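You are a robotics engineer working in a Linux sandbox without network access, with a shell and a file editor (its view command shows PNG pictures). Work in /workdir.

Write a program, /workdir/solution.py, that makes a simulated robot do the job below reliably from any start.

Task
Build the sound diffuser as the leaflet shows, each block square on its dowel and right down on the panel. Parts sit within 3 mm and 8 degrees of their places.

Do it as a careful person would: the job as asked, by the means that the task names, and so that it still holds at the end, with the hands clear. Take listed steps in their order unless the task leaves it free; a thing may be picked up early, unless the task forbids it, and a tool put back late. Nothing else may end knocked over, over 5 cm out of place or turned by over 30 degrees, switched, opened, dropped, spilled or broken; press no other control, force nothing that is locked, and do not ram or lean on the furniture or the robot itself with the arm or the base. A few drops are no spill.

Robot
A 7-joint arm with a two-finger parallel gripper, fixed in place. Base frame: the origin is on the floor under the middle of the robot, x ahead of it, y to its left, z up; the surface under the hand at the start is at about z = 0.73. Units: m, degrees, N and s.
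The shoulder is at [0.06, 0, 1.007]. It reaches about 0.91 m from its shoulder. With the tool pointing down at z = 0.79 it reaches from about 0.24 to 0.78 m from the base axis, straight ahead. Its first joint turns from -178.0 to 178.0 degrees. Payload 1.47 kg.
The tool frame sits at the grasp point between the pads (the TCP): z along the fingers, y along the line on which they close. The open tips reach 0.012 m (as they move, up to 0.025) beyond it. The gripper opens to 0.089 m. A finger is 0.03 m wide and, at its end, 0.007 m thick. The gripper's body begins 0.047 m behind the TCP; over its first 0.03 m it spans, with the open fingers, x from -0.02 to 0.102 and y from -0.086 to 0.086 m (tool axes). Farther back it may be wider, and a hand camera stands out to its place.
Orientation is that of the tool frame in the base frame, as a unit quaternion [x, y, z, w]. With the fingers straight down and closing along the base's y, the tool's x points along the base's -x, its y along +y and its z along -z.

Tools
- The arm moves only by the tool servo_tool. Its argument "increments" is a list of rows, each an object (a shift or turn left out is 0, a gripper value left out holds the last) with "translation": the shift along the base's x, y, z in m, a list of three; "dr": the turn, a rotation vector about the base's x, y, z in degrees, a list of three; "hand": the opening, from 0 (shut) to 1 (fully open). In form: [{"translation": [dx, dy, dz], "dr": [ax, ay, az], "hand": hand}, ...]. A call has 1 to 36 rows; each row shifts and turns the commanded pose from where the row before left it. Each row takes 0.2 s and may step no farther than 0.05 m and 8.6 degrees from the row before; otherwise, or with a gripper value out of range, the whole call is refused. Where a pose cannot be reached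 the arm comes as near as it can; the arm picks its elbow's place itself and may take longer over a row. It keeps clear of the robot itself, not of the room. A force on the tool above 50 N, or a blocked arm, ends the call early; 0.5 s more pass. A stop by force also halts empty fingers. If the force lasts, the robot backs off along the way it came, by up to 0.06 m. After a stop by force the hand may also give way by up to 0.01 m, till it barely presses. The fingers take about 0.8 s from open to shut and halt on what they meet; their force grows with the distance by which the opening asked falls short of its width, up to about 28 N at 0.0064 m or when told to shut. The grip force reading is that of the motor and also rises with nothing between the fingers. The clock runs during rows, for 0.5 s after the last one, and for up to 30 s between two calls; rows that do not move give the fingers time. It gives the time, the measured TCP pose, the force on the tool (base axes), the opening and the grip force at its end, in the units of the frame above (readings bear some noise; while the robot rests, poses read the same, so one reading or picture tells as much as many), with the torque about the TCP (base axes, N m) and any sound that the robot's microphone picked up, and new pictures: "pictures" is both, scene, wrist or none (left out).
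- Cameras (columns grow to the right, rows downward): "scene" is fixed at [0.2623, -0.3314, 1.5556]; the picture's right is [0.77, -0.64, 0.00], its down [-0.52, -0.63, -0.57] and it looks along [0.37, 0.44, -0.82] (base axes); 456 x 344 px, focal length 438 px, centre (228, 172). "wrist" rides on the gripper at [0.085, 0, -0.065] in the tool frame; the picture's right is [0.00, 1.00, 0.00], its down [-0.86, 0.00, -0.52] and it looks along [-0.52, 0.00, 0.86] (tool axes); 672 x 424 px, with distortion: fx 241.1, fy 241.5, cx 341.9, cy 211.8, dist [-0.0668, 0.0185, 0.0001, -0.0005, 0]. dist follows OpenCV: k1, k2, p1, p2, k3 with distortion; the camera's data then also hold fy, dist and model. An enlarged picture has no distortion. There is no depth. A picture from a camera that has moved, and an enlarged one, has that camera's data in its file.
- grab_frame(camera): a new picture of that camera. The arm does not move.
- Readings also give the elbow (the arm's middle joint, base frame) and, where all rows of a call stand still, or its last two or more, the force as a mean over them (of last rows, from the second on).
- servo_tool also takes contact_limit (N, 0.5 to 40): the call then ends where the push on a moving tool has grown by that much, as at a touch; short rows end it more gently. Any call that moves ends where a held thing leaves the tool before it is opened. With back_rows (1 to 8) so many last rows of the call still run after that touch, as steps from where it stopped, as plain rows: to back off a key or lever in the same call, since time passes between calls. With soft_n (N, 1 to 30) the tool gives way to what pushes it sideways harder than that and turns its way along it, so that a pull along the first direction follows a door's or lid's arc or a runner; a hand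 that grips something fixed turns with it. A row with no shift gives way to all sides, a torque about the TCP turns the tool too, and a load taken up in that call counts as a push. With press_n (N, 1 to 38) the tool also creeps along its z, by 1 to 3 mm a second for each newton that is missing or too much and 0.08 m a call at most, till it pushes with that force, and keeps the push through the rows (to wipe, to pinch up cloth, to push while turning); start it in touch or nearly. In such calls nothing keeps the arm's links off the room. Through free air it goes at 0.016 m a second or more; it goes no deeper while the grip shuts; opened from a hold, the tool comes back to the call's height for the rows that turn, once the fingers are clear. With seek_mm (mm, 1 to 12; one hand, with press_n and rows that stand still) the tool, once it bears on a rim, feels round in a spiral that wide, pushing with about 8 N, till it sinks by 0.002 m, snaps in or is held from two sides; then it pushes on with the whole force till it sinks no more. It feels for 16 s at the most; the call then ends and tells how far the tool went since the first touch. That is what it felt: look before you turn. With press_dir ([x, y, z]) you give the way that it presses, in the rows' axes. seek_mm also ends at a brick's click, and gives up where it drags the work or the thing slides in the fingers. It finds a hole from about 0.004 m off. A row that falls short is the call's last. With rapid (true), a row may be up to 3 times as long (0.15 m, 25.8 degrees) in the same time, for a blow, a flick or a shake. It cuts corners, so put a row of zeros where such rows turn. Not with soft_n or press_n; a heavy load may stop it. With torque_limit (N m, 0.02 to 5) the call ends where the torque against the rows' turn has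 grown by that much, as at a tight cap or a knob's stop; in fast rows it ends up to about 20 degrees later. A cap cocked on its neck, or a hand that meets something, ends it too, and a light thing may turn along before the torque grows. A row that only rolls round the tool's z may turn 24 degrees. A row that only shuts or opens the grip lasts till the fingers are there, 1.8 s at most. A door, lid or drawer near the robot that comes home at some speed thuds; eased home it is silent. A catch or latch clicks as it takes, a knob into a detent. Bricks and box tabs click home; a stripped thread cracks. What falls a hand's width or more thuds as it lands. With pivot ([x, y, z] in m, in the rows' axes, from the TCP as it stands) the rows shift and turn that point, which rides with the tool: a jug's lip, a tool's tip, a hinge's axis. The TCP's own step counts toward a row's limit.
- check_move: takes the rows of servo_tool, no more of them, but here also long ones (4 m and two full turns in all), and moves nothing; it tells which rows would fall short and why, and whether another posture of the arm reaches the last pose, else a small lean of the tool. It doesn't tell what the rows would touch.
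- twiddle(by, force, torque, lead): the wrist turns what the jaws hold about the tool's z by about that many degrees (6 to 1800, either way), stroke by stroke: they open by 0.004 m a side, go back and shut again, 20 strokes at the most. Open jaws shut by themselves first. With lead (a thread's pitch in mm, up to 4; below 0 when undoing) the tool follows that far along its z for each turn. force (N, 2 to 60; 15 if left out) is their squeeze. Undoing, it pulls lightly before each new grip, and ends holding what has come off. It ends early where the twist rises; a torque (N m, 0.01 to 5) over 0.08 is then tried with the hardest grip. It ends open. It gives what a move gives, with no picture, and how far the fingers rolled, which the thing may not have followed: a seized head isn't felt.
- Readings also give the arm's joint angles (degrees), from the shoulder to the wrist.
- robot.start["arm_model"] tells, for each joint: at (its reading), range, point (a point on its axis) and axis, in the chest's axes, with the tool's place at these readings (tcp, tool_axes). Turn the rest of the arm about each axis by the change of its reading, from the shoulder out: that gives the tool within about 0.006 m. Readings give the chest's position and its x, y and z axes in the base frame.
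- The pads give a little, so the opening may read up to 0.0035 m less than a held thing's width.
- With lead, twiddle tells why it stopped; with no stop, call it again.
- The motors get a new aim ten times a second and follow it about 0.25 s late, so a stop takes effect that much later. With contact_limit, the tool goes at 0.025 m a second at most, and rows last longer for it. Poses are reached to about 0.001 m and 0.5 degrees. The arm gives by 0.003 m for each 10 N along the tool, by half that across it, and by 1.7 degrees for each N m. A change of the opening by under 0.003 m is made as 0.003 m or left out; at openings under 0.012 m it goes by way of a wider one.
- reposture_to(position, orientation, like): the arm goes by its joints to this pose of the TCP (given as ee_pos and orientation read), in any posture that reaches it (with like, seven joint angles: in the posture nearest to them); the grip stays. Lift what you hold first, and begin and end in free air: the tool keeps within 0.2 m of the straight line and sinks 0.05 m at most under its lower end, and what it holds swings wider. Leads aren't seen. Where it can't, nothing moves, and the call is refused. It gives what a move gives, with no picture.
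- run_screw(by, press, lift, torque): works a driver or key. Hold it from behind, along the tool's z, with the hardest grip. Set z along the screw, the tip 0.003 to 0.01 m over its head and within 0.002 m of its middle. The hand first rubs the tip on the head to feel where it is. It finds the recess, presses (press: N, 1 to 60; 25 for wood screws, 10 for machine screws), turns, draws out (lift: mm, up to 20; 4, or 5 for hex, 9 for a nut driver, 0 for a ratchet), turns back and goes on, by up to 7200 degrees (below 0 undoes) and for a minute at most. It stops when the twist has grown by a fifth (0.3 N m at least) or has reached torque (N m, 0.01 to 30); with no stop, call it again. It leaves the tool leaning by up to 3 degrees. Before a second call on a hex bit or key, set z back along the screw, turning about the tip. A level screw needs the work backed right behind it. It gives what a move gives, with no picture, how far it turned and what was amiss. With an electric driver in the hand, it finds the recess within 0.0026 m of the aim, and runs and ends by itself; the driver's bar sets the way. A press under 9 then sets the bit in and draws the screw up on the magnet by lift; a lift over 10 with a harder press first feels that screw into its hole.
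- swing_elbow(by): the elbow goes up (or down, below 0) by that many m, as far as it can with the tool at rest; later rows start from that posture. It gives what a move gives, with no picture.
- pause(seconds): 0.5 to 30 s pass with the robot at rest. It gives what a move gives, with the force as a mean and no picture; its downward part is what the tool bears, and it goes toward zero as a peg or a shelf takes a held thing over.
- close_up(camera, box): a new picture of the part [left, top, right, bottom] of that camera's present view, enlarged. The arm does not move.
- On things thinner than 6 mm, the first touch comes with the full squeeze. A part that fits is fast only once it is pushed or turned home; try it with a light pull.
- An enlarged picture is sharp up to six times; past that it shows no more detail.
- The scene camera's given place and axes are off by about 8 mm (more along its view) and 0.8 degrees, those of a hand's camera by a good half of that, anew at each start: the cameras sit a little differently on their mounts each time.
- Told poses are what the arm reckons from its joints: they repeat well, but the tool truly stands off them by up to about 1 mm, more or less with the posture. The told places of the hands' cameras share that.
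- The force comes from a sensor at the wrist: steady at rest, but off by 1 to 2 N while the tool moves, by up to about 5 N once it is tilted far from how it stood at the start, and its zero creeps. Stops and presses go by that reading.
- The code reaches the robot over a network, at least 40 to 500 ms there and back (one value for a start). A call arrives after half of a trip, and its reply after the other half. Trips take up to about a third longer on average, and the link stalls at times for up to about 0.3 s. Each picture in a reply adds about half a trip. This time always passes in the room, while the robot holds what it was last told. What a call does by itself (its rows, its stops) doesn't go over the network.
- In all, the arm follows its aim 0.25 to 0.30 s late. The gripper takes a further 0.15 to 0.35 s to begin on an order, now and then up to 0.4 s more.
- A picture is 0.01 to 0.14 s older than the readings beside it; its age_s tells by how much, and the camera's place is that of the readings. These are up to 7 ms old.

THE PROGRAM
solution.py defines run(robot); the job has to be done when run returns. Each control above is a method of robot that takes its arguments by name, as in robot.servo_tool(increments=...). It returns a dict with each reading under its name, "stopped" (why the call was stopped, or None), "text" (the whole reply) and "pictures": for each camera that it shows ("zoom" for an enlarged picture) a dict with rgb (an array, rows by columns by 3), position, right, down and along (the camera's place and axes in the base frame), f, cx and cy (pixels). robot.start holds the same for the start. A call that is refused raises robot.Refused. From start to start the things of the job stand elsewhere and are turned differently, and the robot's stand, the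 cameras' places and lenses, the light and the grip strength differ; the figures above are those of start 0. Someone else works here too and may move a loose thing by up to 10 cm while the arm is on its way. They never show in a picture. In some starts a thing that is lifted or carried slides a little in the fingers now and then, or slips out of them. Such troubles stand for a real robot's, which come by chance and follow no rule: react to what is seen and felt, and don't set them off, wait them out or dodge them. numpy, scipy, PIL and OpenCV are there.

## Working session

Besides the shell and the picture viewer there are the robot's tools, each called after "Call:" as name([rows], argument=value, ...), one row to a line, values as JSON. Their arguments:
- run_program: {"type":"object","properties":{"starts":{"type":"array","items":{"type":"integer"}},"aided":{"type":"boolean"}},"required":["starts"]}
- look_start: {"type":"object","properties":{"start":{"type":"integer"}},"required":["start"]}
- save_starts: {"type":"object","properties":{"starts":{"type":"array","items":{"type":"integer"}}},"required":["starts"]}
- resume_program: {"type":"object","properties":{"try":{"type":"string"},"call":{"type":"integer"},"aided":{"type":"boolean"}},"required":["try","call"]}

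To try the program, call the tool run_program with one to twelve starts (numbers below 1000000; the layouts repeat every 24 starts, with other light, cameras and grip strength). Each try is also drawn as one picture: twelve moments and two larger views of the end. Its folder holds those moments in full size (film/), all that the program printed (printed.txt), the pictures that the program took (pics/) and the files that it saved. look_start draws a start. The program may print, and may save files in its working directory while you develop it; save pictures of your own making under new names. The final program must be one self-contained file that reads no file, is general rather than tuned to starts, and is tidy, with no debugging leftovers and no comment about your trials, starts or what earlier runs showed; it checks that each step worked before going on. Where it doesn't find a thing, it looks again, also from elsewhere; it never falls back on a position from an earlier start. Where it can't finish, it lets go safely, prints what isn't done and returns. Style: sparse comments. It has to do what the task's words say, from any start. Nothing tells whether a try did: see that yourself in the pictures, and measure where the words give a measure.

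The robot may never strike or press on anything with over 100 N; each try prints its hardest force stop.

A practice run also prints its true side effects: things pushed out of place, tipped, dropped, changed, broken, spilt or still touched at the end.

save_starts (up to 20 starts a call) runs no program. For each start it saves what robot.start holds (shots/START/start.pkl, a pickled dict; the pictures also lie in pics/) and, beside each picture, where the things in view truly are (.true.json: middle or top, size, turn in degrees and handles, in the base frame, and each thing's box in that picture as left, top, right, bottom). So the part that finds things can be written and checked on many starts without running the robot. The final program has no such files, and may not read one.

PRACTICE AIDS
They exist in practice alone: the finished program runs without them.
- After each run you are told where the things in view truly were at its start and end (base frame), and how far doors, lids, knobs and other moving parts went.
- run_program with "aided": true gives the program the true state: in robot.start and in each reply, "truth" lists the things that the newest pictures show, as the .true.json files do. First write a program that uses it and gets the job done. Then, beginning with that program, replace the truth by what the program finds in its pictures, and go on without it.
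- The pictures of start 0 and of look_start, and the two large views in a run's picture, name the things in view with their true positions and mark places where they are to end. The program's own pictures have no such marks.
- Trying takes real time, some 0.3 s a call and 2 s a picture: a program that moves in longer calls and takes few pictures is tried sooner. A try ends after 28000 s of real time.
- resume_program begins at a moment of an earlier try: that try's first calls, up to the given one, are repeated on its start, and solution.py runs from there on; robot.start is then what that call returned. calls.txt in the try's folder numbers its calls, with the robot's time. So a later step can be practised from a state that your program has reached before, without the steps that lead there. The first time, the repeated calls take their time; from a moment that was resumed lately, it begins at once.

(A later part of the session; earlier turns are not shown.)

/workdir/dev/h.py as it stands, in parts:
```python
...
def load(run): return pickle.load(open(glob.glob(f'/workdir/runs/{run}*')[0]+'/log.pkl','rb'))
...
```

```bash
cd /workdir; sed -n 1,400p solution.py
```

```text
"""Builds the sound diffuser: reads the leaflet's plan, then sets the blocks on their dowels, shortest first."""
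import collections
import functools
import itertools

import cv2
import numpy as np
from scipy.optimize import least_squares, linear_sum_assignment
from scipy.spatial.transform import Rotation

SIDE = 0.038
HEIGHT = {'cream': 0.025, 'orange': 0.045, 'teal': 0.065, 'brown': 0.085}  # in the leaflet's order
BOARD = np.array([0.224, 0.200, 0.022])
STRIP = (-0.107, -0.083, 0.096)  # the red label: near edge, far edge, half width
PITCH, GRID_SHIFT, DOWEL = 0.0395, 0.012, 0.015
CELLS = list(itertools.product(range(4), repeat=2))
TRAY = np.array([0.28, 0.75, 0.0085])
TABLE_Z = 0.73
TABLE_FRONT = -0.4  # from the middle of the tray
BLOCK_ROUND, BOARD_ROUND = 0.0007, 0.0015
UP = np.array([0.0, 0.0, 1.0])
DEG = np.pi / 180


# ---------------------------------------------------------------- geometry

def pose(R=np.eye(3), t=(0, 0, 0)):
    T = np.eye(4)
    T[:3, :3], T[:3, 3] = R, t
    return T


def turn(axis, degrees):
    return Rotation.from_euler(axis, degrees, degrees=True).as_matrix()


def level(x, y, z, yaw):
    return pose(turn('z', yaw), (x, y, z))


def shifted(T, by):
    return pose(T[:3, :3], T[:3, 3] + by)


def twist(x):
    return pose(Rotation.from_rotvec(x[3:]).as_matrix(), x[:3])


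def aligning(a, b):
    """The least turn that takes one direction to another."""
    return Rotation.from_rotvec(unit(np.cross(a, b)) * np.arccos(np.clip(a @ b, -1, 1))).as_matrix()


def levelled(T):
    """The nearest pose that has one of its axes upright."""
    k = np.abs(T[2, :3]).argmax()
    return pose(aligning(T[:3, k], UP * np.sign(T[2, k])) @ T[:3, :3], T[:3, 3])


def untwist(T):
    return np.r_[T[:3, 3], Rotation.from_matrix(T[:3, :3]).as_rotvec()]


def inv(T):
    return pose(T[:3, :3].T, -T[:3, :3].T @ T[:3, 3])


def between(start, end, part):
    return start @ twist(untwist(inv(start) @ end) * part)


def apply(T, points):
    return np.asarray(points, float) @ T[:3, :3].T + T[:3, 3]


def unit(v):
    return v / np.maximum(np.linalg.norm(v, axis=-1, keepdims=True), 1e-12)


def yaw_of(T):
    return np.arctan2(T[1, 0], T[0, 0]) / DEG


def wrap(degrees, period=360):
    return (degrees + period / 2) % period - period / 2


def spread(mm, degrees):
    """Standard deviations of a pose."""
    return np.r_[np.ones(3) * mm / 1000, np.ones(3) * degrees * DEG]


def apart(a, b, mm, degrees):
    """The distance between two poses, in steps of this size."""
    return np.linalg.norm(untwist(inv(a) @ b) / spread(mm, degrees))


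SIGNS = np.array(list(itertools.product((-1, 1), repeat=3)))


class Box:
    """A cuboid with its pose at its middle."""

    def __init__(self, T, size, name=None):
        self.T, self.size, self.name = T, np.array(size, float), name

    @property
    def at(self):
        return self.T[:3, 3]

    def corners(self, grow=0.0):
        return apply(self.T, SIGNS * (self.size / 2 + grow))

    def moved(self, T):
        return Box(T, self.size, self.name)

    def distance(self, points):
        q = np.abs(apply(inv(self.T), points)) - self.size / 2
        return np.linalg.norm(np.maximum(q, 0), axis=-1) + np.minimum(q.max(-1), 0)

    def hides(self, eye, points, grow=0.0):
        """Whether the box lies between the eye and each point."""
        back = inv(self.T)
        o = apply(back, eye)
        d = apply(back, points) - o
        d = np.where(np.abs(d) < 1e-9, 1e-9, d)
        half = self.size / 2 + grow
        a, b = (-half - o) / d, (half - o) / d
        enter, leave = np.minimum(a, b).max(-1), np.maximum(a, b).min(-1)
        return (enter < leave) & (enter < 1) & (leave > 0)


def span(x, y, z, frame=np.eye(4)):
    return Box(frame @ pose(t=np.mean([x, y, z], 1)), np.abs(np.diff([x, y, z])[:, 0]))


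def block(name, T):
    return Box(T, (SIDE, SIDE, HEIGHT[name]), name)


def board(panel):
    """A panel's pose is that of the middle of its face, with x away from the red label."""
    return Box(panel @ pose(t=(0, 0, -BOARD[2] / 2)), BOARD, 'panel')


def dowel_foot(cell):
    """Rows count from the far edge, columns from the left, as on the leaflet."""
    return np.array([GRID_SHIFT + (1.5 - cell[0]) * PITCH, (1.5 - cell[1]) * PITCH, 0.0])


# ---------------------------------------------------------------- pictures and edge fitting

def told_pose(picture):
    axes = np.array([picture['right'], picture['down'], picture['along']]).T
    return pose(Rotation.from_matrix(axes).as_matrix(), picture['position'])


class View:
    """An undistorted picture, with the camera's corrected pose."""

    def __init__(self, picture, correction=np.eye(4)):
        self.rgb = picture['rgb'].astype(np.float32)
        self.shape = self.rgb.shape[:2]
        self.f = picture['f']
        self.centre = np.array([picture['cx'], picture['cy']]) - 0.5
        self.told = told_pose(picture)
        self.T = self.told @ correction

    @property
    def eye(self):
        return self.T[:3, 3]

    def project(self, points):
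        q = (np.asarray(points) - self.eye) @ self.T[:3, :3]
        return q[..., :2] / np.maximum(q[..., 2:], 1e-3) * self.f + self.centre

    def on_plane(self, uv, z):
        q = (np.asarray(uv, float) - self.centre) / self.f
        rays = np.concatenate([q, np.ones_like(q[..., :1])], -1) @ self.T[:3, :3].T
        return self.eye + rays * (z - self.eye[2]) / np.minimum(rays[..., 2:], -1e-3)

    def contains(self, uv, margin=0):
        return ((uv >= margin) & (uv <= np.array(self.shape[::-1]) - 1 - margin)).all(-1)


def sample(image, uv):
    """Interpolated values at a two-dimensional array of pixel places; 0 outside."""
    return cv2.remap(image, np.ascontiguousarray(uv, np.float32), None, cv2.INTER_LINEAR)


def box_edges(box, eye, radius, spacing, creases=False):
    """Points on the outline of a rounded box, in its frame, with the way along the edge and the way outward."""
    o = apply(inv(box.T), eye)
    half = box.size / 2 - radius
    found = []
    for k, si, sj in itertools.product(range(3), (-1, 1), (-1, 1)):
        i, j = (k + 1) % 3, (k + 2) % 3
        faces = int(si * o[i] > box.size[i] / 2) + int(sj * o[j] > box.size[j] / 2)
        if faces == 0 or faces == 2 and not creases:
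            continue
        n = max(3, int(box.size[k] / spacing))
        p, along, out = np.zeros((3, n, 3))
        p[:, i], p[:, j], p[:, k] = si * half[i], sj * half[j], np.linspace(-1, 1, n) * (half[k] - 0.003)
        along[:, k], out[:, i], out[:, j] = 1, si, sj
        if faces == 1:
            across = unit(np.cross(along, p - o))
            out = across * np.sign((across * out).sum(1, keepdims=True))
        found.append((p + radius * unit(out), along, unit(out), np.full(n, faces == 2)))
    return [np.concatenate(part) for part in zip(*found)]


def rim_edges(panel, view):
    """Points on the edges of the panel, with their noise in pixels; outward leads from white to dark."""
    p, along, out, crease = box_edges(board(panel), view.eye, BOARD_ROUND, 0.004, creases=True)
    p = p - UP * BOARD[2] / 2
    top, foot = (view.project(apply(panel, p * (1, 1, 0) - UP * z)) for z in (0, BOARD[2]))
    way = unit(view.project(apply(panel, (p + along * 1e-3) * (1, 1, 0))) - top)
    side = np.abs((foot - top)[:, 0] * way[:, 1] - (foot - top)[:, 1] * way[:, 0])
    facing = crease | (p[:, 2] < -BOARD[2] / 2)
    # The two edges of a side face that shows as a narrow strip are hard to tell apart.
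    noise = np.where(facing, np.where(side < 5, 6.0, 1.5), 0.7)
    return [part[along[:, 2] == 0] for part in (p, along, out, noise)]


def label_edges():
    near, far, half = STRIP
    p = np.array([(x, y, 0.0003) for x in (near, far) for y in np.arange(0.003 - half, half, 0.004)])
    return p, np.tile((0, 1, 0), (len(p), 1)), np.sign((near + far) / 2 - p) * (1, 0, 0), np.full(len(p), 1.2)


STEP = 0.5  # px between the samples of a profile


def profiles(view, image, T, p, along, out, reach):
    """The image across each edge point, running outward; also the points' pixels and normals."""
    uv = view.project(apply(T, p))
    tangent = unit(view.project(apply(T, p + along * 1e-4)) - uv)
    normal = np.c_[tangent[:, 1], -tangent[:, 0]]
    normal *= np.sign(((view.project(apply(T, p + out * 1e-4)) - uv) * normal).sum(1, keepdims=True))
    s = np.arange(-round((reach + 3) / STEP), round((reach + 3) / STEP) + 1) * STEP
    line = uv[:, None] + normal[:, None] * s[:, None]
    values = np.mean([sample(image, line + tangent[:, None] * k) for k in (-3, -1.5, 0, 1.5, 3)], 0)
    return values, s, uv, normal, view.contains(line[:, 0], 3) & view.contains(line[:, -1], 3)


def slope(values, sigma=1.0):
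    """Change per pixel along each profile."""
    x = np.arange(-6, 7) * STEP
    kernel = x * np.exp(-x ** 2 / (2 * sigma ** 2))
    return cv2.filter2D(values, -1, (kernel / (kernel @ x))[None], borderType=cv2.BORDER_REPLICATE)


def peaks(response, s, reach, allowed=True):
    """Place and height of each row's best peak within reach."""
    inner = response[:, 1:-1]
    top = (inner >= response[:, :-2]) & (inner > response[:, 2:]) & ((np.abs(s) <= reach) & allowed)[..., 1:-1]
    worth = np.where(top, inner * (1 - 0.4 * (s[1:-1] / reach) ** 2), 0)
    k = worth.argmax(1) + 1
    a, b, c = (response[np.arange(len(k)), k + d] for d in (-1, 0, 1))
    return s[k] + STEP * (a - c) / np.minimum(2 * (a - 2 * b + c), -1e-9), np.where(worth.max(1) > 0, b, 0)


Marks = collections.namedtuple('Marks', 'view points pixels normals noise')


def edge_misses(marks, T):
    """By how many pixels a pose misses the marks, and how that changes with the pose."""
    view, p, pixel, normal, _ = marks
    to_camera = inv(view.T) @ T
    q = apply(to_camera, p)
    g = np.c_[normal, -(normal * q[:, :2]).sum(1) / q[:, 2]] * view.f / q[:, 2:] @ to_camera[:3, :3]
    return ((q[:, :2] / q[:, 2:] * view.f + view.centre - pixel) * normal).sum(1), np.c_[g, np.cross(p, g)]


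def solve_pose(marks, T, prior, sigma):
    """Robust fit of a pose to the marks of some views. Returns it, its information matrix and the misses."""
    noise = np.concatenate([m.noise for m in marks])
    for _ in range(8):
        miss, J = (np.concatenate(part) for part in zip(*(edge_misses(m, T) for m in marks)))
        w = 1 / noise ** 2 / (1 + (miss / max(0.4, 2 * np.median(np.abs(miss)))) ** 2)
        info = J.T @ (J * w[:, None])
        off = untwist(inv(prior) @ T)
        T = T @ twist(-np.linalg.solve(info + np.diag(sigma ** -2.0), J.T @ (w * miss) + off / sigma ** 2))
    return T, info, miss


def visible(view, points, boxes, grow=0.002):
    seen = np.ones(len(points), bool)
    for box in boxes:
        seen &= ~box.hides(view.eye, points, grow)
    return seen


def fit_panel(view, prior, sigma, in_front=(), slack=0.004):
    """Returns the panel's pose, its information matrix, and the share of the edges in sight that agree."""
    image = (view.rgb @ np.float32([0, 0.3, 0.7]) / 255) ** 1.8
    T, info, share = prior, np.zeros((6, 6)), 0.0
    first = slack * view.f / np.linalg.norm(prior[:3, 3] - view.eye)
    for reach in np.geomspace(max(first, 2.5), 2.5, 4):
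        parts = [rim_edges(T, view)] + [label_edges()] * bool(reach < 5)
        p, along, out, noise = (np.concatenate(part) for part in zip(*parts))
        values, s, uv, normal, ok = profiles(view, image, T, p, along, out, reach)
        ok &= visible(view, apply(T, p), in_front)
        offset, height = peaks(-slope(values), s, reach)
        good = ok & (height > 0.06 * values.max(1)) & (values.max(1) > 0.45 * np.percentile(values.max(1), 80))
        if good.sum() < 15:
            return prior, np.zeros((6, 6)), 0.0
        pixel = uv + normal * offset[:, None]
        T, info, miss = solve_pose([Marks(view, p[good], pixel[good], normal[good], noise[good])], T, prior, sigma)
        share = ((np.abs(miss) < 0.8) & (noise[good] < 1.5)).sum() / max((ok & (noise < 1.5)).sum(), 40)
    return T, info, share


def white_of(view):
    """The colour of the white things in the picture: the panel and the leaflet."""
    small = cv2.resize(view.rgb, None, fx=0.25, fy=0.25, interpolation=cv2.INTER_AREA).reshape(-1, 3)
    return np.median(small[small[:, 2] >= np.percentile(small[:, 2], 95)], axis=0)


def find_panel(view, z, near=None):
    """Matches the panel's white margin and red label to the picture. Returns the pose and a match from 0 to 1."""
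    cell, pad = 0.003, 58
    x, y, radius = (0.62, 0.1, 0.55) if near is None else (*near[:2, 3], 0.03)
    steps = np.arange(-int(radius / cell) - pad, int(radius / cell) + pad + 1) * cell
    xs, ys = np.meshgrid(x + steps, y + steps, indexing='ij')
    image = cv2.GaussianBlur(view.rgb / white_of(view).astype(np.float32), (0, 0), 1)
    r, g, b = np.moveaxis(sample(image, view.project(np.dstack([xs, ys, np.full_like(xs, z)]))), 2, 0)
    maps = np.dstack([np.clip((b - 0.35) / 0.3, 0, 1), np.clip((r - 2 * g + b) / (r + 0.05) * 3 - 0.3, 0, 1)])
    grid = np.stack(np.meshgrid(*[np.arange(-pad, pad + 1) * cell] * 2, indexing='ij'), -1)
    best = (0.0, None)
    for yaw in np.arange(-180, 180, 3) if near is None else yaw_of(near) + np.arange(-3, 4, 1.5):
        u, v = np.moveaxis(grid @ turn('z', yaw)[:2, :2], 2, 0)
        outside = np.maximum(np.abs(u) - BOARD[0] / 2, np.abs(v) - BOARD[1] / 2)
        margin = (outside < 0) & (outside > -0.015) & (u > STRIP[1])
        around = (outside > 0) & (outside < 0.015)
        label = (u > STRIP[0]) & (u < STRIP[1]) & (np.abs(v) < STRIP[2])
        template = np.dstack([0.7 * (margin / margin.sum() - around / around.sum()), 0.3 * label / label.sum()])
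        _, match, _, (j, i) = cv2.minMaxLoc(cv2.matchTemplate(maps, template.astype(np.float32), cv2.TM_CCORR))
        if best[1] is None or match > best[0]:
            best = match, level(xs[i + pad, 0], ys[0, j + pad], z, yaw)
    return best[1], best[0]


def sight_panel(view, near):
    """Fits the panel where its pose is known only to a centimetre or two."""
    guess = max((find_panel(view, near[2, 3] + dz, near) for dz in (0, -0.007, 0.007, -0.014, 0.014)), key=lambda g: g[1])
    return fit_panel(view, guess[0], spread(20, 2), slack=0.005)


def solve_camera(sightings, panel, height_mm):
    """The camera's correction and the panel's pose, from (told camera pose, panel as seen, information)."""
    weights = [np.linalg.inv(np.linalg.cholesky(np.linalg.inv(info + np.diag(spread(20, 2) ** -2.0))
                                                + np.diag(spread(0.4, 0.1) ** 2))) for _, _, info in sightings]

    def misses(x):
        back = inv(panel @ twist(x[6:]))
        seen = [w @ untwist(back @ told @ twist(x[:6]) @ T) for (told, T, _), w in zip(sightings, weights)]
        return np.concatenate(seen + [x[:6] / spread((5, 5, 10), 0.5),
                                      x[6:] / spread((30, 30, height_mm), (0.2, 0.2, 10))])

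    x = least_squares(misses, np.zeros(12), x_scale=1e-3, loss='soft_l1', f_scale=2).x
    return twist(x[:6]), panel @ twist(x[6:])


# ---------------------------------------------------------------- colours and the leaflet

# Typical shades against the panel's white: log(r/g), log(g/b), log(g).
PALETTE = {
    'cream': [(0.08, 0.18, 0.0), (0.13, 0.23, -0.7), (0.17, 0.29, -1.4)],
    'orange': [(0.43, 0.43, -0.45), (0.50, 0.65, -0.9), (0.56, 0.95, -1.2), (0.55, 0.58, -2.0)],
    'teal': [(-0.50, 0.0, -0.5), (-0.68, 0.0, -1.3), (-0.35, 0.02, -2.0), (-0.17, 0.05, -2.0)],
    'brown': [(0.20, 0.12, -1.0), (0.33, 0.25, -1.4), (0.38, 0.32, -2.0), (0.22, 0.14, -2.2)],
    'mat': [(-0.04, -0.11, -1.1), (-0.01, -0.06, -1.8)],
    'table': [(-0.21, 0.12, -0.6), (-0.18, 0.13, -1.2)],
    'white': [(0.0, 0.01, 0.0), (0.04, 0.06, -0.7)],
    'red': [(1.3, -0.05, -1.6), (0.7, -0.07, -0.8), (0.25, -0.08, -0.2)],
    'black': [(0.02, 0.02, -2.2)],
}
KIND = {name: k for k, name in enumerate(PALETTE)}
ALIKE = {'cream': ['cream', 'orange'], 'orange': ['orange', 'brown'], 'teal': ['teal', 'table', 'black'],
         'brown': ['brown', 'black', 'orange', 'cream']}  # what a block may look like in deep shade or glare


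def shades(rgb, white):
    r, g, b = np.moveaxis(np.log(cv2.GaussianBlur(rgb, (0, 0), 1) / white + 0.03), 2, 0)
    return np.dstack([r - g, g - b, g]).astype(np.float32)


def classify(shade):
    """The index in PALETTE of each pixel's colour."""
    weights = np.float32([1, 1, 0.15])
    samples = np.concatenate(list(PALETTE.values())).astype(np.float32) * weights
    kinds = np.repeat(np.arange(len(PALETTE)), [len(v) for v in PALETTE.values()])
    return kinds[(shade * weights @ samples.T - (samples ** 2).sum(1) / 2).argmax(-1)]


def quads(mask):
    """The four-cornered patches of a mask, with their corners clockwise."""
    for contour in cv2.findContours(mask, cv2.RETR_LIST, cv2.CHAIN_APPROX_SIMPLE)[0]:
        hull = cv2.convexHull(contour)
```

```bash
cd /workdir; sed -n 880,1421p solution.py
```

```text
        for points, turns in sets:
            poses = np.tile(np.eye(4), (len(points), len(turns), 1, 1))
            poses[..., :3, :3] = turns
            poses[..., :3, 3] = points[:, None] + UP * (HEIGHT[name] if turns is STANDING else SIDE) / 2
            parts.append(poses.reshape(-1, 4, 4))
        return np.concatenate(parts)

    def find(self, views, name, ruled_out):
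        """The likeliest place of one more block of a colour, or None."""
        evidence = Evidence(views, name, self.things())
        options = []
        for fallen in (False, True):
            poses = self.resting_poses(name, fallen)
            for box in ruled_out:
                poses = poses[box.distance(poses[:, :3, 3]) > 0]
            T, merit = evidence.search(poses, FREE if fallen else FLAT)
            if merit > 0.25:
                seen, agree = support(views, block(name, T), self.things(), [name])
                if seen > 0.25 and agree > 0.55:
                    options.append((merit - 0.2 * fallen, block(name, T)))
                    if merit > 0.7:
                        break
        return max(options, key=lambda option: option[0])[1] if options else None

    def find_missing(self, views, ruled_out):
        """Adds the blocks that the views show besides the known ones, and returns them."""
        known = len(self.loose)
        for name in reversed(HEIGHT):
            while name in self.missing():
                box = self.find(views, name, [box for box in ruled_out if box.name == name])
                if not box:
                    break
                self.loose.append(box)
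        return self.loose[known:]

    def heights_around(self, cell, reach):
        return [HEIGHT[self.plan[other]] for other in self.placed if 0 < np.hypot(*np.subtract(other, cell)) <= reach]

    def sits(self, views, cell):
        """Whether a built block is there and square. A taller neighbour puts it in the shade, but also keeps it so."""
        box, others, beside = self.seat(cell), self.things(but=cell), self.heights_around(cell, 1)
        if max(beside, default=0) > box.size[2]:
            return True
        seen, agree = support(views, box, others, ALIKE[box.name])
        fit = fit_block(views, box, spread((1, 1, 0.01), (0.01, 0.01, 6)), others)
        skewed = fit.share > 0.6 and abs(wrap(yaw_of(fit.box.T) - yaw_of(box.T))) > (6 if beside else 3)
        return not (seen > 0.4 and agree < 0.4 or skewed)

    def is_gone(self, views, box):
        seen, agree = support(views, box, self.things(but=box), ALIKE[box.name])
        return seen > 0.4 and agree < 0.7

    def remeasure(self, views, box):
        """Measures a loose block by its edges. Returns whether they fit."""
        sigma = spread((3, 3, 0.01), (0.01, 0.01, 8)) if self.stands(box) else spread(1.5, 3)
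        fit = fit_block(views, box, sigma, self.things(but=box), slack=0.004)
        if fit.share > 0.55:
            box.T = fit.box.T
        return fit.share > 0.55

    def note_spots(self, views):
        around = np.array(list(itertools.product(np.linspace(-0.045, 0.045, 7), np.linspace(-0.045, 0.045, 7), [0])))
        self.spots = []
        for y in np.arange(-0.3, 0.31, 0.075):
            spot = apply(self.tray, (-0.205, y, -TRAY[2]))
            bare = np.zeros(len(around), bool)
            for view in views:
                table = np.float32(has_colour(view, ['table', 'teal']) & ~view.hidden)
                bare |= sample(table, view.project(spot + around)[None])[0] > 0.5
            if bare.mean() > 0.9:
                self.spots.append(spot)


# ---------------------------------------------------------------- the job

OVERVIEW = pose(tool_axes(0, 10), (0.6, 0.08, 1.03))
WHOLE = (0, 0, 672, 424)
PROBES = [turn('z', a) @ (r, 0, 0) for r, angles in ((0, (0, 0)), (0.0011, (180, 0, 90, 270)), (0.0022, range(0, 360, 60)))
          for a in angles]
SLIDES = [pose(turn('y', pitch), (x, 0, z)) for x, z, pitch in
          itertools.product((0, -0.004, 0.004), (0, 0.004, 0.008, -0.004), (0, -6, 6, -12, 12, -20, 20))]
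SIGHTS = [(0.35, 0, 10, 0), (0.27, 50, 10, 0), (0.33, 0, 10, 0.7), (0.25, 0, 0, 0), (0.27, -50, 10, 0),
          (0.33, 0, 10, -0.7), (0.27, 0, 22, 0), (0.2, 0, 10, 0)]  # of the panel: distance, yaw, lean, place in the picture
ROUNDS = [[(0, 0.22, 5), (0, 0, 5), (0, -0.22, 5)],  # of looking for blocks: place on the table, lean
          [(0, -0.3, -10), (0, -0.1, 30), (0, 0.1, -10), (0, 0.3, 30)],
          [(-0.25, 0.25, 15), (-0.25, 0, 15), (-0.25, -0.25, 15), (0.08, -0.3, 30)]]
HOLE = 0.15  # the least contrast of a hole


class Job:
    def __init__(self, robot):
        self.arm = Arm(robot)
        self.correction = np.eye(4)
        self.white = self.bench = None
        self.held = None  # a block, with its pose in the tool frame
        self.inspected = []  # loose blocks that have had a close look
        self.tried = []  # tool poses used since the last block was seated

    # ------------------------------------------------------------ moving

    def check_grip(self, stopped):
        if self.held and (self.arm.width < 0.018 or 'left the tool' in (stopped or '')):
            self.held = None
            del self.tried[-1:]
            raise Setback('a block slipped out of the fingers')
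        return stopped

    def feel(self, target, **options):
        """Moves to a pose, and tells whether something stopped the arm."""
        return self.check_grip(self.arm.move(target, **options))

    def go(self, target, **options):
        if self.feel(target, **options):
            raise Setback('the arm was stopped on its way')

    def rise(self, z, step=0.02):
        if z > self.arm.aim[2, 3]:
            self.go(shifted(self.arm.aim, UP * (z - self.arm.aim[2, 3])), step=step)

    def travel(self, target, width=None):
        """Goes to the target pose or to above it, over everything that may stand in the way."""
        points = np.concatenate([gripper_skin(round(w, 2)) for w in (self.arm.width, width) if w is not None])
        if self.held:
            points = np.r_[points, skin([self.held])]
        start, boxes = self.arm.aim, self.bench.obstacles()
        z = 0.0
        for part in np.linspace(0, 1, 2 + int(apart(start, target, 20, 10))):
            T = between(start, target, part)
            hanging = apply(T, points) - UP * T[2, 3]
            z = max(z, self.bench.floor + max(HEIGHT.values()) + 0.01 - hanging[:, 2].min())
            while z < 1.05 and clearance(hanging + UP * z, boxes) < 0.012:
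                z += 0.005
        self.rise(z)
        self.go(shifted(target, UP * max(0, z - target[2, 3])), width=width)

    def go_home(self):
        """Goes to the overview pose, in the arm's usual posture if it can."""
        self.rise(TABLE_Z + 0.21)
        try:
            self.arm.reposture(OVERVIEW)
        except self.arm.robot.Refused:
            self.go(OVERVIEW)

    def unwind(self):
        if self.arm.wound_up():
            self.go_home()

    # ------------------------------------------------------------ looking

    def look(self, box=WHOLE):
        view = View(self.arm.picture(box), self.correction)
        if self.white is None:
            self.white = white_of(view)
        view.kinds = classify(shades(view.rgb, self.white))
        view.hand = [part.moved(self.arm.T @ part.T) for part in gripper(self.arm.width)]
        view.hidden = paint(view, view.hand, 0.003)
        if self.bench:
            view.hidden |= self.bench.off_table(view)
        return view

    def look_at(self, points):
        """An enlarged view of these points."""
        size = np.array(WHOLE[2:])
        q = apply(inv(self.arm.T @ self.arm.mount @ self.correction), points)
        uv = q[:, :2] / np.maximum(q[:, 2:], 0.01) * self.arm.focal + self.arm.centre
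        half = np.clip(((uv.max(0) - uv.min(0)) / size).max() / 2, 1 / 12, 0.5) * size
        middle = np.clip((uv.max(0) + uv.min(0)) / 2, half, size - half)
        return self.look(np.r_[middle - half, middle + half].round().astype(int).tolist())

    def viewpoint(self, target, distance, yaw=0, lean=5, aim=(0, -0.25)):
        """A free tool pose within reach that has the target at this place in the picture."""
        options = []
        for other in range(lean - 30, 50, 5):
            R = tool_axes(yaw, other)
            T = pose(R, target - apply(pose(R) @ self.arm.mount, unit(np.r_[aim, 1]) * distance))
            options.append((abs(other - lean) + 10 * strain(T), T))
        T = min(options, key=lambda option: option[0])[1]
        for part in np.linspace(0, 1, 30):
            free = between(T, OVERVIEW, part)
            if not self.bench or clearance(apply(free, gripper_skin(OPENING)), self.bench.obstacles() + self.bench.walls) > 0.02:
                break
        return free

    def seek_panel(self, z):
        for shift in ((0, 0, 0), (0, 0.15, 0), (0, -0.15, 0), (0.05, 0, 0.05)):
            self.go(shifted(OVERVIEW, shift))
            panel, match = find_panel(self.look(), z)
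            if match > 0.35:
                return panel
        raise Setback('the panel was not found')

    def calibrate(self):
        """Finds the panel and the camera's true place on the hand from several views of the panel."""
        self.go_home()
        self.correction = np.eye(4)
        panel = first = self.seek_panel(TABLE_Z + TRAY[2] + BOARD[2])
        sightings = []
        for distance, yaw, lean, side in SIGHTS:
            self.go(self.viewpoint(panel[:3, 3], distance, yaw, lean, (side, -0.25)), width=OPENING)
            view = self.look_at(board(panel).corners(0.025))
            T, info, share = sight_panel(view, panel)
            if share > 0.6:
                sightings.append((view.told, inv(view.T) @ T, info))
                self.correction, panel = solve_camera(sightings, first, 10)
        misses = [np.linalg.norm((told @ self.correction @ T - panel)[:3, 3]) for told, T, _ in sightings]
        if len(misses) < len(SIGHTS) - 2 or max(misses) > 0.005:
            raise Setback('the views of the panel do not agree')
        first[2, 3] = self.touch(panel)
        self.correction, panel = solve_camera(sightings, first, 0.2)
        return level(*panel[:3, 3], yaw_of(panel))

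    def touch(self, panel):
        """The height of the panel's face, felt beside the dowels."""
        T = panel @ pose(tool_axes(0, 0), (-0.085, 0, tip_reach(SIDE)))
        self.go(shifted(T, UP * 0.12), width=SIDE)
        self.go(shifted(T, UP * 0.035), step=0.02, contact_limit=5)
        if not self.feel(shifted(T, -UP * 0.012), step=0.002, contact_limit=3) or self.arm.T[2, 3] > T[2, 3] + 0.009:
            raise Setback('the panel could not be felt')
        z = self.arm.T[2, 3] - tip_reach(SIDE)
        self.rise(z + 0.15)
        return z

    def read_leaflet(self):
        for shift in ((0, -0.06, 0.24), (0, 0.02, 0.26), (0.02, -0.14, 0.22), (-0.03, 0.1, 0.3)):
            self.go(pose(tool_axes(0, 35), self.bench.panel[:3, 3] + shift))
            for box in ((160, 0, 540, 240), WHOLE):
                plan = read_plan(self.look(box), self.white)
                if plan:
                    return plan
        raise Setback('the plan on the leaflet could not be read')

    def measure_panel(self, view):
        """The panel as this view shows it, or None where its edges don't fit."""
        bench = self.bench
        in_front = view.hand + bench.things()[:-1] + ([self.carried()] if self.held else [])
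        T, _, share = fit_panel(view, bench.panel, spread((3, 3, 1), (0.1, 0.1, 2)), in_front)
        if share < 0.5:
            return None
        bench.panel = level(*T[:2, 3], bench.panel[2, 3], yaw_of(T))
        return T

    def view_panel(self):
        """A close view of the panel, which is sought anew if it has been moved."""
        bench = self.bench
        for _ in range(3):
            self.travel(self.viewpoint(bench.panel[:3, 3], 0.32, lean=15), OPENING)
            view = self.look_at(board(bench.panel).corners(0.04))
            if self.measure_panel(view) is not None:
                return view
            bench.panel = self.seek_panel(bench.panel[2, 3])
        raise Setback('the panel cannot be made out')

    def inspect(self, box):
        """Looks at a loose block from four sides to learn how it lies. Returns whether it is there."""
        bench, views = self.bench, []
        for lean, aim in ((27, (0.45, -0.5)), (0, (0.4, -0.15)), (0, (-0.4, -0.15)), (27, (-0.45, -0.5))):
            self.travel(self.viewpoint(box.at, 0.24, lean=lean, aim=aim), OPENING)
            views.append(self.look_at(box.corners(0.03)))
        others = bench.things(but=box)
        fitted, share, _ = fit_freely(views, box, others)
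        if share < 0.35 or support(views, fitted, others, ALIKE[box.name])[1] < 0.75:
            bench.loose.remove(box)
            return False
        ways = [fitted, fitted.moved(fitted.T @ pose(turn('x', 180)))]
        contrasts = [hole_contrast(views, way, others) for way in ways]
        odds = [(0 if contrast is None else contrast - HOLE) + 0.01 * way.T[:3, 2] @ box.T[:3, 2]
                for way, contrast in zip(ways, contrasts)]
        box.T = ways[int(np.argmax(odds))].T
        if bench.stands(box):
            box.T = level(*box.at, yaw_of(box.T))
        self.inspected.append(box)
        cell = bench.cell_of(box)
        if cell:
            bench.loose.remove(box)
            bench.placed.append(cell)
        return True

    def survey(self):
        """Brings the bench up to date: checks the known blocks, and seeks the others from more and more places."""
        bench = self.bench
        self.unwind()
        views = [self.view_panel()]
        bench.placed = [cell for cell in bench.placed if bench.sits(views, cell)]
        untouched, ruled_out = not (bench.loose or bench.placed), []
        for stands in ROUNDS:
            for x, y, lean in stands:
                self.travel(self.viewpoint(apply(bench.tray, (x, y, BOARD[2])), 0.32, lean=lean), OPENING)
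                views.append(self.look())
            bench.note_spots(views)
            for box in list(bench.loose):
                before = box.T
                if bench.is_gone(views, box) or not bench.remeasure(views, box) or apart(before, box.T, 4, 8) > 1:
                    bench.loose.remove(box)
            for _ in range(3):
                found = bench.find_missing(views, ruled_out)
                for box in found:
                    plain = untouched and bench.stands(box) and bench.remeasure(views, box)
                    if not plain and not self.inspect(box):
                        ruled_out.append(box)
                if not bench.missing():
                    return
                if not found:
                    break

    # ------------------------------------------------------------ choosing

    def effort(self, T):
        """A cost for a tool pose that is awkward to reach, or has been tried already."""
        yaw = abs(wrap(yaw_of(T @ pose(turn('z', 90))) + 90))
        again = sum(apart(T, other, 8, 10) < 1 for other in self.tried)
        return yaw / 45 + max(0, yaw - 120) + max(strain(T), strain(shifted(T, UP * 0.09))) + 3 * again

    def seat_pose(self, held, cell):
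        """The tool pose that seats a held block, and its cost."""
        boxes = self.bench.obstacles() + self.bench.walls
        poses = [self.bench.seat(cell).T @ pose(turn('z', quarter)) @ inv(held.T) for quarter in range(0, 360, 90)]
        return cheapest([(T, self.effort(T)) for T in poses], lambda T, _: 3 * cramp([T], RELEASE, boxes, 0.003))

    def rest_pose(self, held, start):
        """The tool pose that sets a held block on the table, upright or at least ready to be stood up, and its cost."""
        bench, options = self.bench, []
        boxes = bench.obstacles() + bench.walls
        spots = [spot for spot in bench.spots if clearance(spot[None] + UP * 0.015, bench.loose, 0.1) > 0.08]
        for face in np.r_[held.T[:3, :3].T, -held.T[:3, :3].T]:
            lean = np.arctan2(-face[0], face[2]) / DEG
            if abs(face[1]) < 0.5 and LEANS[0] < lean < LEANS[1]:
                for spot, yaw in itertools.product(spots, range(-90, 91, 45)):
                    R = tool_axes(yaw, lean)
                    box = held.moved(pose(R) @ held.T)
                    T = pose(R, spot - box.at * (1, 1, 0) - UP * box.corners()[:, 2].min())
                    cost = 12 * (1 - box.T[2, 2]) + 4 * abs(box.T[0, 2]) + 3 * abs(spot[1]) + apart(start, T, 400, 60)
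                    options.append((T, cost + self.effort(T) / 2))
        width = np.abs(held.T[1, :3]) @ held.size
        return cheapest(options, lambda T, _: max(cramp([T], w, boxes, 0.004) for w in (width, width + 0.016)))

    def choose_grip(self, box, cell):
        """The best grip for seating a block in a cell or, with no cell, for setting it aside."""
        boxes, widths = self.bench.obstacles(but=box) + self.bench.walls, {}

        def price(T, limit):
            held, thickness = in_hand(box, T)
            cost = cramp([T], thickness, boxes, 0.004)
            if cost < limit:
                way = [T, approach(T), shifted(approach(T), UP * 0.03)]
                tight, widths[T.tobytes()] = min((max(cost, cramp(way, thickness + more, boxes + [box], 0.004)) - 30 * more,
                                                  thickness + more) for more in (0.012, 0.022))
                cost = tight + 0.66
            return cost if cost > limit else cost + (self.seat_pose(held, cell) if cell else self.rest_pose(held, T))[1]

        T, cost = cheapest([(T, cost + self.effort(T)) for T, cost in (top_grips if cell else any_grips)(box)], price)
        return Grip(T, None if T is None else widths[T.tobytes()], cost)

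    def choose_move(self):
        """The block to take next, its cell or None if it has to be set aside first, and the grip."""
        bench = self.bench
        cell = min((c for c in CELLS if c not in bench.placed), key=lambda c: HEIGHT[bench.plan[c]])
        in_way = [box for box in bench.loose if bench.covers_panel(box)]
        wanted = in_way or [box for box in bench.loose if box.name == bench.plan[cell]]
        if not wanted:
            raise Setback(f'no {bench.plan[cell]} block was found')
        wanted.sort(key=lambda box: -np.linalg.norm(box.at[:2]))
        gaps = {box: clearance(skin([box]), wanted, 0.1) for box in bench.loose if box not in wanted}
        moves = [(box, cell) for box in wanted if bench.stands(box) and not in_way] + [(box, None) for box in wanted]
        for box, goal in moves + [(box, None) for box in sorted(gaps, key=gaps.get) if gaps[box] < 0.08]:
            grip = self.choose_grip(box, goal)
            if grip.cost < BLOCKED:
                return box, goal, grip
        raise Setback(f'there is no room to grip the {wanted[0].name} block')

    # ------------------------------------------------------------ handling

    def carried(self):
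        return self.held.moved(self.arm.T @ self.held.T)

    def pick(self, box, grip):
        """Takes a block after a last look from right above it."""
        bench = self.bench
        self.tried.append(grip.T)
        self.travel(shifted(grip.T, UP * max(0.06, bench.floor + 0.125 - grip.T[2, 3])), grip.width)
        view, before = self.look(), box.T
        if bench.is_gone([view], box) or not (bench.remeasure([view], box) or box in self.inspected):
            bench.loose.remove(box)
            raise Setback(f'the {box.name} block is not where it was')
        T = box.T @ inv(before) @ grip.T
        self.travel(approach(T), grip.width)
        bench.loose.remove(box)
        self.go(approach(T), step=0.01, contact_limit=6)
        self.go(T, step=0.01, contact_limit=6)
        self.arm.jaws(0)
        self.held, thickness = in_hand(box, self.arm.T)
        if abs(self.arm.width - thickness) > 0.0035 or not (self.measure_hold(SLIDES[:1]) or box in self.inspected):
            self.held = None
            self.arm.jaws(max(grip.width, self.arm.width + 0.012))
            raise Setback(f'the fingers did not get a good hold of the {box.name} block')

    def measure_hold(self, slides=SLIDES):
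        """Looks at the block in the fingers, which may have slid along the pads. Returns whether it was made out."""
        guess, others = self.carried(), self.bench.things()
        pinched = np.abs(self.held.T[1, :3]) > 0.7
        sigma = spread(np.where(pinched, 0.7, 2), np.where(pinched, 2, 0.3))
        views = [self.look_at(guess.corners(0.015))]
        fit = fit_block(views, guess, sigma, others, slack=0.002)
        pads = self.arm.T @ pose(t=(0, 0, tip_reach(SIDE) - 0.008))
        for slide in slides if fit.share < 0.9 else ():
            other = fit_block(views, guess.moved(pads @ slide @ inv(pads) @ guess.T), sigma, others, slack=0.004)
            if other.score > fit.score + 6:
                fit = other
            if fit.share > 0.97:
                break
        if fit.share > 0.55:
            self.held = self.held.moved(inv(self.arm.T) @ fit.box.T)
        return fit.share > 0.55

    def aim_at(self, cell):
        """Measures the held block and the panel from where the hand is. Returns the tool pose that seats the block."""
        if not self.measure_hold():
            raise Setback('the block in the fingers cannot be made out')
        seen = self.measure_panel(self.look())
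        if seen is None:
            raise Setback('the panel is not where it was')
        T, cost = self.seat_pose(self.held, cell)
        if cost > BLOCKED:
            raise Setback('the block has slid too far in the fingers')
        return seen @ inv(self.bench.panel) @ T

    def insert(self, seat, between_blocks):
        """Lowers the held block to the tool pose that seats it. Returns whether it got there."""
        if between_blocks and self.feel(shifted(seat, UP * (DOWEL + 0.003)), step=0.004, contact_limit=4):
            return False
        self.feel(seat, step=0.001, contact_limit=3)
        for _ in range(3):
            before = self.arm.T[2, 3]
            self.check_grip(self.arm.press())
            if self.arm.T[2, 3] > before - 0.002 or self.arm.T[2, 3] < seat[2, 3] + 0.001:
                break
        return self.arm.T[2, 3] < seat[2, 3] + 0.003

    def place(self, cell):
        bench, name = self.bench, self.held.name
        around = bench.heights_around(cell, 1.5)
        hover = max(around + [DOWEL]) + 0.008
        self.travel(shifted(self.seat_pose(self.held, cell)[0], UP * (hover + 0.012)))
        self.go(shifted(self.aim_at(cell), UP * hover), step=0.015, contact_limit=5)
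        for offset in PROBES:
            self.arm.settle()
            seat = shifted(self.aim_at(cell), offset)
            self.go(shifted(seat, UP * (hover - 0.003)))
            if self.insert(seat, bool(around)):
                break
            self.rise(seat[2, 3] + hover + 0.002, step=0.01)
        else:
            raise Setback(f'the {name} block does not go on its dowel')
        self.held = None
        bench.placed.append(cell)
        self.arm.jaws(RELEASE)
        self.rise(self.arm.aim[2, 3] + 0.045, step=0.01)
        if not bench.sits([self.look_at(bench.seat(cell).corners(0.02))], cell):
            bench.placed.remove(cell)
            raise Setback(f'the {name} block does not sit as it should')
        self.tried.clear()

    def let_go(self):
        """Lowers the held block till it bears on something, and leaves it there."""
        drop = self.carried().corners()[:, 2].min() - self.bench.floor + TRAY[2] + 0.015
        self.feel(shifted(self.arm.aim, -UP * drop), step=0.002, contact_limit=3)
        box, self.held = self.carried(), None
        self.arm.jaws(self.arm.width + 0.016)
        self.bench.loose.append(box)
        self.rise(self.arm.aim[2, 3] + 0.08)
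        return box

    def set_aside(self):
        """Puts the held block on a free part of the table, and looks how it came to rest."""
        for _ in range(3):
            T = self.rest_pose(self.held, self.arm.T)[0]
            if T is None:
                raise Setback('there is no room to set a block down')
            if np.linalg.norm((T - self.arm.T)[:2, 3]) > 0.004 or apart(T, self.arm.T, np.inf, 3) > 1:
                self.travel(T)
                self.measure_hold()
        self.tried.append(T)
        self.go(shifted(T, UP * 0.02), step=0.015, contact_limit=5)
        box = self.let_go()
        self.unwind()
        if not self.inspect(box):
            raise Setback(f'the {box.name} block is not where it was put')

    # ------------------------------------------------------------ the whole

    def next_move(self):
        self.unwind()
        box, cell, grip = self.choose_move()
        self.pick(box, grip)
        if cell:
            self.place(cell)
        else:
            self.set_aside()

    def work(self):
        """Takes stock, then builds on till the diffuser is whole."""
        self.rise(TABLE_Z + 0.2)
        self.bench = bench = self.bench or Bench(self.calibrate())
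        bench.plan = bench.plan or self.read_leaflet()
        if self.held:
            self.measure_hold()
            self.set_aside()
        self.survey()
        while len(bench.placed) < len(CELLS):
            if len(self.tried) > 30:
                raise Setback('the next block cannot be brought into a good grip')
            self.next_move()
            if len(bench.placed) == len(CELLS):
                self.survey()

    def withdraw(self):
        if self.held:
            self.let_go()
        self.rise(TABLE_Z + 0.25)
        self.go(OVERVIEW)


def run(robot):
    job = Job(robot)
    setbacks = collections.Counter()  # by the number of blocks built
    trouble = None
    while max(setbacks.values(), default=0) < 10:
        try:
            job.work()
            trouble = None
            break
        except (Setback, robot.Refused) as setback:
            trouble = setback
            setbacks[len(job.bench.placed) if job.bench else 0] += 1
    try:
        job.withdraw()
    except (Setback, robot.Refused) as setback:
        print(f'Not done: the hand is not clear, as {setback}.')
    if trouble:
        left = len(CELLS) - (len(job.bench.placed) if job.bench else 0)
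        print(f'Not done: {left} of the {len(CELLS)} blocks are not on their dowels, as {trouble}.')
    else:
        print('Done: all blocks sit on their dowels.')
```

```bash
cd /workdir; for s in 4804 4800 4802 4806 4808 4810 4813 4817 4819; do echo == $s; awk '{c=$4; if(c=="servo_tool")printf "s"; else if(c=="close_up")printf "c"; else if(c=="reposture_to")printf "\nR"; else if (c=="grab_frame") printf "g"; else if (c=="check_move") printf "k"; else printf "[%s]", c}' runs/029_start$s/calls.txt; echo; ls runs/029_start$s/pics | wc -l; done; ls runs/029_start4800/pics | head -20
```

```text
== 4804

Rscscscscscscscscscssssscscscscscscsssscssccs[pause]ccssssscsscsssscssccs[pause]ccssssscsscsssscssccs[pause][pause]ccssssscsscsssscssccs[pause]ccsssssscsscsssscssccs[pause]ccsssssscsscsssscssccs[pause]ccsssssscsscsssscssccs[pause][pause]ccsssssscsscsssscssccs[pause]ccsssssscsscsssscssccs[pause]ccsssssscscsssscssccs[pause]ccsssssscscsssscssccs[pause]ccsssssscscsssscssccs[pause]ccsssssscscsssscssccs[pause]ccsssssscscsssscssccs[pause]ccsssssscscsssscssccs[pause]ccsssssscscsssscssccs[pause][pause]ccsssssscscscscscs
264
== 4800

Rscscscscscscscscscssssscscscscscscsssscssccs[pause][pause]ccssssscsscsssscssccs[pause]ccssssscsscsssscssccs[pause]ccssssscsscsssscssscscscscscscscscscsssscssccs[pause]ccsssssscsscsssscssccs[pause][pause]ccsssssscsscsssscssccs[pause]ccsssssscsscsssscssccs[pause]ccsssssscsscsssscssccs[pause]ccsssssscsscsssscssccs[pause]ccsssssscscsssscssccs[pause]ccsssssscscsssscssccs[pause]ccsssssscscsssscssccs[pause]ccsssssscscsssscssccs[pause]ccsssssscscsssscssccs[pause]ccsssssscscsssscssccs[pause]ccsssssscscsssscssccs[pause]ccsssssscscscscscs
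284
== 4802

Rscscscscscscscscscssssscscscscscscsssscssccs[pause][pause]ccssssscsscsssscssccs[pause]ccssssscsscsssscssccs[pause][pause]ccssssscsscsssscssccs[pause]ccsssssscsscsssscssccs[pause]ccsssssscsscsssscssccs[pause]ccsssssscsscsssscssccs[pause][pause]ccsssssscsscsssscssccs[pause]ccsssssscsscsssscssccs[pause]ccsssssscscsssscssscscscscscscscscscsssscssccs[pause][pause]ccsssssscscsssscssccs[pause]ccsssssscscsssscsscsscsssssscscscscscsssscsscsscsssssscscscscscsssscsscsssss
Rscscscscscsssscssccs[pause][pause]ccsssssscsscsssscssccs[pause][pause]ccsssssscscsssscssccs[pause]ccsssssscscsssscssccs[pause]ccsssssscscsssscsscscscscscscscscscsssscsscssssscscscscscsssscssscscscscscscscscscsssscsssscscscscscscscscscsssscsss
Rscscscscscscscscscsssscsscsssssscscscscscsssscssccs[pause]ccsssssscscscscscs
438
== 4806

Rscscscscscscscscscssssscscscscscscscscscscsssscssccs[pause][pause]ccssssscsscsssscssccs[pause]ccssssscsscsssscssscscscscscscscscscsssscssccs[pause][pause]ccssssscsscsssscssccs[pause][pause]ccsssssscsscsssscssccs[pause]ccsssssscsscsssscssccs[pause]ccsssssscsscsssscssccs[pause][pause]ccsssssscsscssssssscscscscscscscscscsssscssccs[pause][pause]ccsssssscsscsssscssccs[pause]ccsssssscscsssscssccs[pause]ccsssssscscsssscssccs[pause]ccsssssscscsssscssccs[pause][pause]ccssssssscscsscscscscscscscscscsssscsscscsssssscscscscscsssscssccs[pause][pause]ccsssssscscsssscsscscscscscscscscscsssscssccs[pause]ccsssssscscsssscsscscscscscscscscscsssscssccs[pause]ccsssssscscsssscsscsssss
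Rscscscscscsssscssccs[pause]ccsssssscscscscscs
398
== 4808

Rscscscscscscscscscssssscscscscscscsssscssccs[pause]ccssssscsscsssscssccs[pause][pause]ccssssscsscsssscssccs[pause]ccssssscsscsssscssccs[pause]ccsssssscsscsssscssccs[pause]ccsssssscsscsssscssccs[pause]ccsssssscsscsssscssccs[pause][pause]ccsssssscsscsssscssccs[pause]ccsssssscsscsssscssscscscscscscscscscsssscssccs[pause]ccsssssscscsssscssccs[pause]ccsssssscscsssscssccs[pause]ccsssssscscsssscssccs[pause]ccsssssscscsssscssccs[pause]ccsssssscscsssscssscscscscscscscscscsssscssccs[pause]ccsssssscscsssscssccs[pause][pause]ccsssssscscsssscssccs[pause]ccsssssscscscscscs
304
== 4810

Rscscscscscscscscscssssscscscscscscsssscssccs[pause]ccssssscsscsssscssccs[pause]ccssssscsscsssscssccs[pause]ccssssscsscsssscssccs[pause][pause]ccsssssscsscsssscssccs[pause]ccsssssscsscsssscssccs[pause][pause]ccsssssscsscsssscssccs[pause][pause]ccsssssscsscsssscssscscscscscscscscscsssscssccs[pause]ccsssssscsscsssscssccs[pause][pause]ccscscssssscscscscscscscscscsssscssccs[pause]ccsssssscscsssscssccs[pause]ccsss[pause]ccsssssscscsssscssccs[pause]ccsssssscscsssscssccs[pause]ccsssssscscsssscssccs[pause]ccsssssscscsssscssccs[pause]ccsssssscscsssscssccs[pause]ccsssssscscsssscssccs[pause]ccsssssscscscscscs
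320
== 4813

Rscscscscscscscscscssssscscscscscscsssscssccs[pause]ccssssscsscsssscssccs[pause][pause]ccssssscsscsssscssccs[pause][pause]ccssssscsscsssscssccs[pause][pause]ccsssssscsscsssscssccs[pause][pause]ccsssssscsscsssscssccs[pause]ccsssssscsscsssscssccs[pause][pause]ccsssssscsscsssscssccs[pause][pause]ccsssssscsscsssscssccs[pause][pause]ccsssssscscsssscssccs[pause]ccsssssscscsssscssccs[pause][pause]ccsssssscscsssscssccs[pause][pause]ccsssssscscsssscssccs[pause]ccsssssscscsssscssccs[pause]ccsssssscscsssscssccs[pause]ccsssss[pause]ccsssssscscsssscssccs[pause]ccsssssscscscscscs
268
== 4817

Rscscscscscscscscscssssscscscscscscsssscssccs[pause]ccssssscsscsssscssccs[pause]ccssssscsscsssscssccs[pause]ccssssscsscsssscssccs[pause]ccsssssscsscsssscssccs[pause][pause]ccsssssscsscsssscssccs[pause]ccsssssscsscsssscssscscscscscscscscscsssscssccs[pause][pause]ccsssssscsscsssscssccs[pause]ccsssssscsscsssscssccs[pause][pause]ccsssssscscsssscssccs[pause]ccsssssscscsssscssccs[pause]ccsssssscscsssscssccs[pause]ccsssssscscsssscssscscscscscscscscscsssscssccs[pause]ccsssssscscsssscssccs[pause]ccsssssscscsssscssscscscscscscscscscsssscssccs[pause][pause]ccsssssscscsssscsscsssss
Rscscscscscsssscssccs[pause]ccsssssscscscscscs
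338
== 4819

Rscscscscscscscscscssssscscscscscscscscscscsssscssccs[pause]ccssssscsscsssscssccs[pause]ccssssscsscsssscssccs[pause][pause]ccssssscsscsssscssccs[pause]ccsssssscsscsssscssccs[pause][pause]ccsssssscsscsssscssccs[pause]ccsssssscsscsssscssccs[pause][pause]ccsssssscsscsssscssccs[pause]ccsssssscsscsssscssccs[pause][pause]ccsssssscscsssscssccs[pause]ccsssssscscsssscssccs[pause][pause]ccsssssscscsssscssccs[pause]ccsssssscscsssscssscscscscscscscscscsssscssccs[pause][pause]ccsssss[pause]ccsss[pause]ccsssss[pause]ccsssssscscsssscssccs[pause]ccsss[pause]ccsssssscscsssscssccs[pause]ccsssssscscsssscssccs[pause]ccsssssscscscscscs
308
000_scene.json
000_scene.png
000_wrist.json
000_wrist.png
003_zoom.json
003_zoom.png
006_zoom.json
006_zoom.png
009_zoom.json
009_zoom.png
011_zoom.json
011_zoom.png
014_zoom.json
014_zoom.png
016_zoom.json
016_zoom.png
019_zoom.json
019_zoom.png
021_zoom.json
021_zoom.png
```

```bash
cd /workdir; cat runs/029_start4800/pics/003_zoom.json; echo; cat > /tmp/events.py <<'EOF'
import glob, json, sys, numpy as np
from PIL import Image, ImageDraw
for s in (4800,4802,4804,4806,4808,4810,4813,4815,4817,4819,4821,4823):
    d=f'runs/029_start{s}'
    calls=[l.split() for l in open(d+'/calls.txt')]
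    idx=[int(c[0]) for c in calls if c[3]=='close_up']
    files=sorted(glob.glob(d+'/pics/*_zoom.png'), key=lambda f:int(f.split('/')[-1].split('_')[0]))
    assert len(idx)==len(files),(s,len(idx),len(files))
    cams=[json.load(open(f[:-3]+'json')) for f in files]
    def pos(c):
        c=c.get('camera',c); return np.array(c['position'])
    P=np.array([pos(c) for c in cams])
    # the last survey's panel view
    ref=P[-4]
    ev=[k for k in range(len(P)) if np.linalg.norm(P[k]-ref)<0.004]
    seq=''.join({'servo_tool':'s','close_up':'c','pause':'p','reposture_to':'R'}.get(c[3],'?') for c in calls)
    print(s,len(calls),'surveys at pics',ev)
    for k in ev[1:-1]:
        print('    call',idx[k],'t',calls[idx[k]-1][1],seq[idx[k]-18:idx[k]],files[k])
EOF
python3 /tmp/events.py
```

```text
{"position": [0.6744, 0.0805, 1.1096], "right": [0.0047, -1.0, 0.0046], "down": [-0.9322, -0.0028, 0.3619], "along": [-0.3619, -0.0059, -0.9322], "f": 227.2, "cx": 340.7, "cy": 210.9, "age_s": 0.039}
4800 426 surveys at pics [10, 37, 136]
    call 111 t 206.8 ssssscsscsssscsssc runs/029_start4800/pics/137_zoom.png
4802 654 surveys at pics [10, 79, 154, 171, 181, 191, 213]
    call 250 t 432.3 sssssscscsssscsssc runs/029_start4802/pics/290_zoom.png
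    call 486 t 905.6 csssssscscsssscssc runs/029_start4802/pics/539_zoom.png
    call 533 t 993.6 cscscscscsssscsssc runs/029_start4802/pics/588_zoom.png
    call 559 t 1040.8 scscscscsssscssssc runs/029_start4802/pics/615_zoom.png
    call 586 t 1093.6 cscscscsssscsssRsc runs/029_start4802/pics/642_zoom.png
4804 402 surveys at pics [10, 126]
4806 580 surveys at pics [10, 34, 78, 122, 147, 164, 193]
    call 97 t 167.2 ssssscsscsssscsssc runs/029_start4806/pics/118_zoom.png
    call 238 t 379.8 sssssscsscsssssssc runs/029_start4806/pics/274_zoom.png
    call 371 t 574.3 sppccssssssscscssc runs/029_start4806/pics/415_zoom.png
    call 443 t 688.7 csssssscscsssscssc runs/029_start4806/pics/490_zoom.png
    call 489 t 765.6 csssssscscsssscssc runs/029_start4806/pics/538_zoom.png
4808 452 surveys at pics [10, 72, 117, 146]
    call 227 t 420.8 ssssscsscsssscsssc runs/029_start4808/pics/266_zoom.png
    call 362 t 655.8 sssssscscsssscsssc runs/029_start4808/pics/410_zoom.png
4810 473 surveys at pics [10, 65, 92, 154]
    call 205 t 387.4 ssssscsscsssscsssc runs/029_start4810/pics/242_zoom.png
    call 276 t 508.8 scscssssscscscscsc runs/029_start4810/pics/318_zoom.png
4813 416 surveys at pics [10, 128]
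4815 402 surveys at pics [10, 126]
4817 502 surveys at pics [10, 58, 110, 134, 163]
    call 180 t 322.6 ssssscsscsssscsssc runs/029_start4817/pics/214_zoom.png
    call 341 t 582.8 sssssscscsssscsssc runs/029_start4817/pics/386_zoom.png
    call 410 t 696.4 sssssscscsssscsssc runs/029_start4817/pics/458_zoom.png
4819 466 surveys at pics [10, 104, 148]
    call 326 t 579.6 sssssscscsssscsssc runs/029_start4819/pics/368_zoom.png
4821 403 surveys at pics [10, 126]
4823 403 surveys at pics [10, 126]
```

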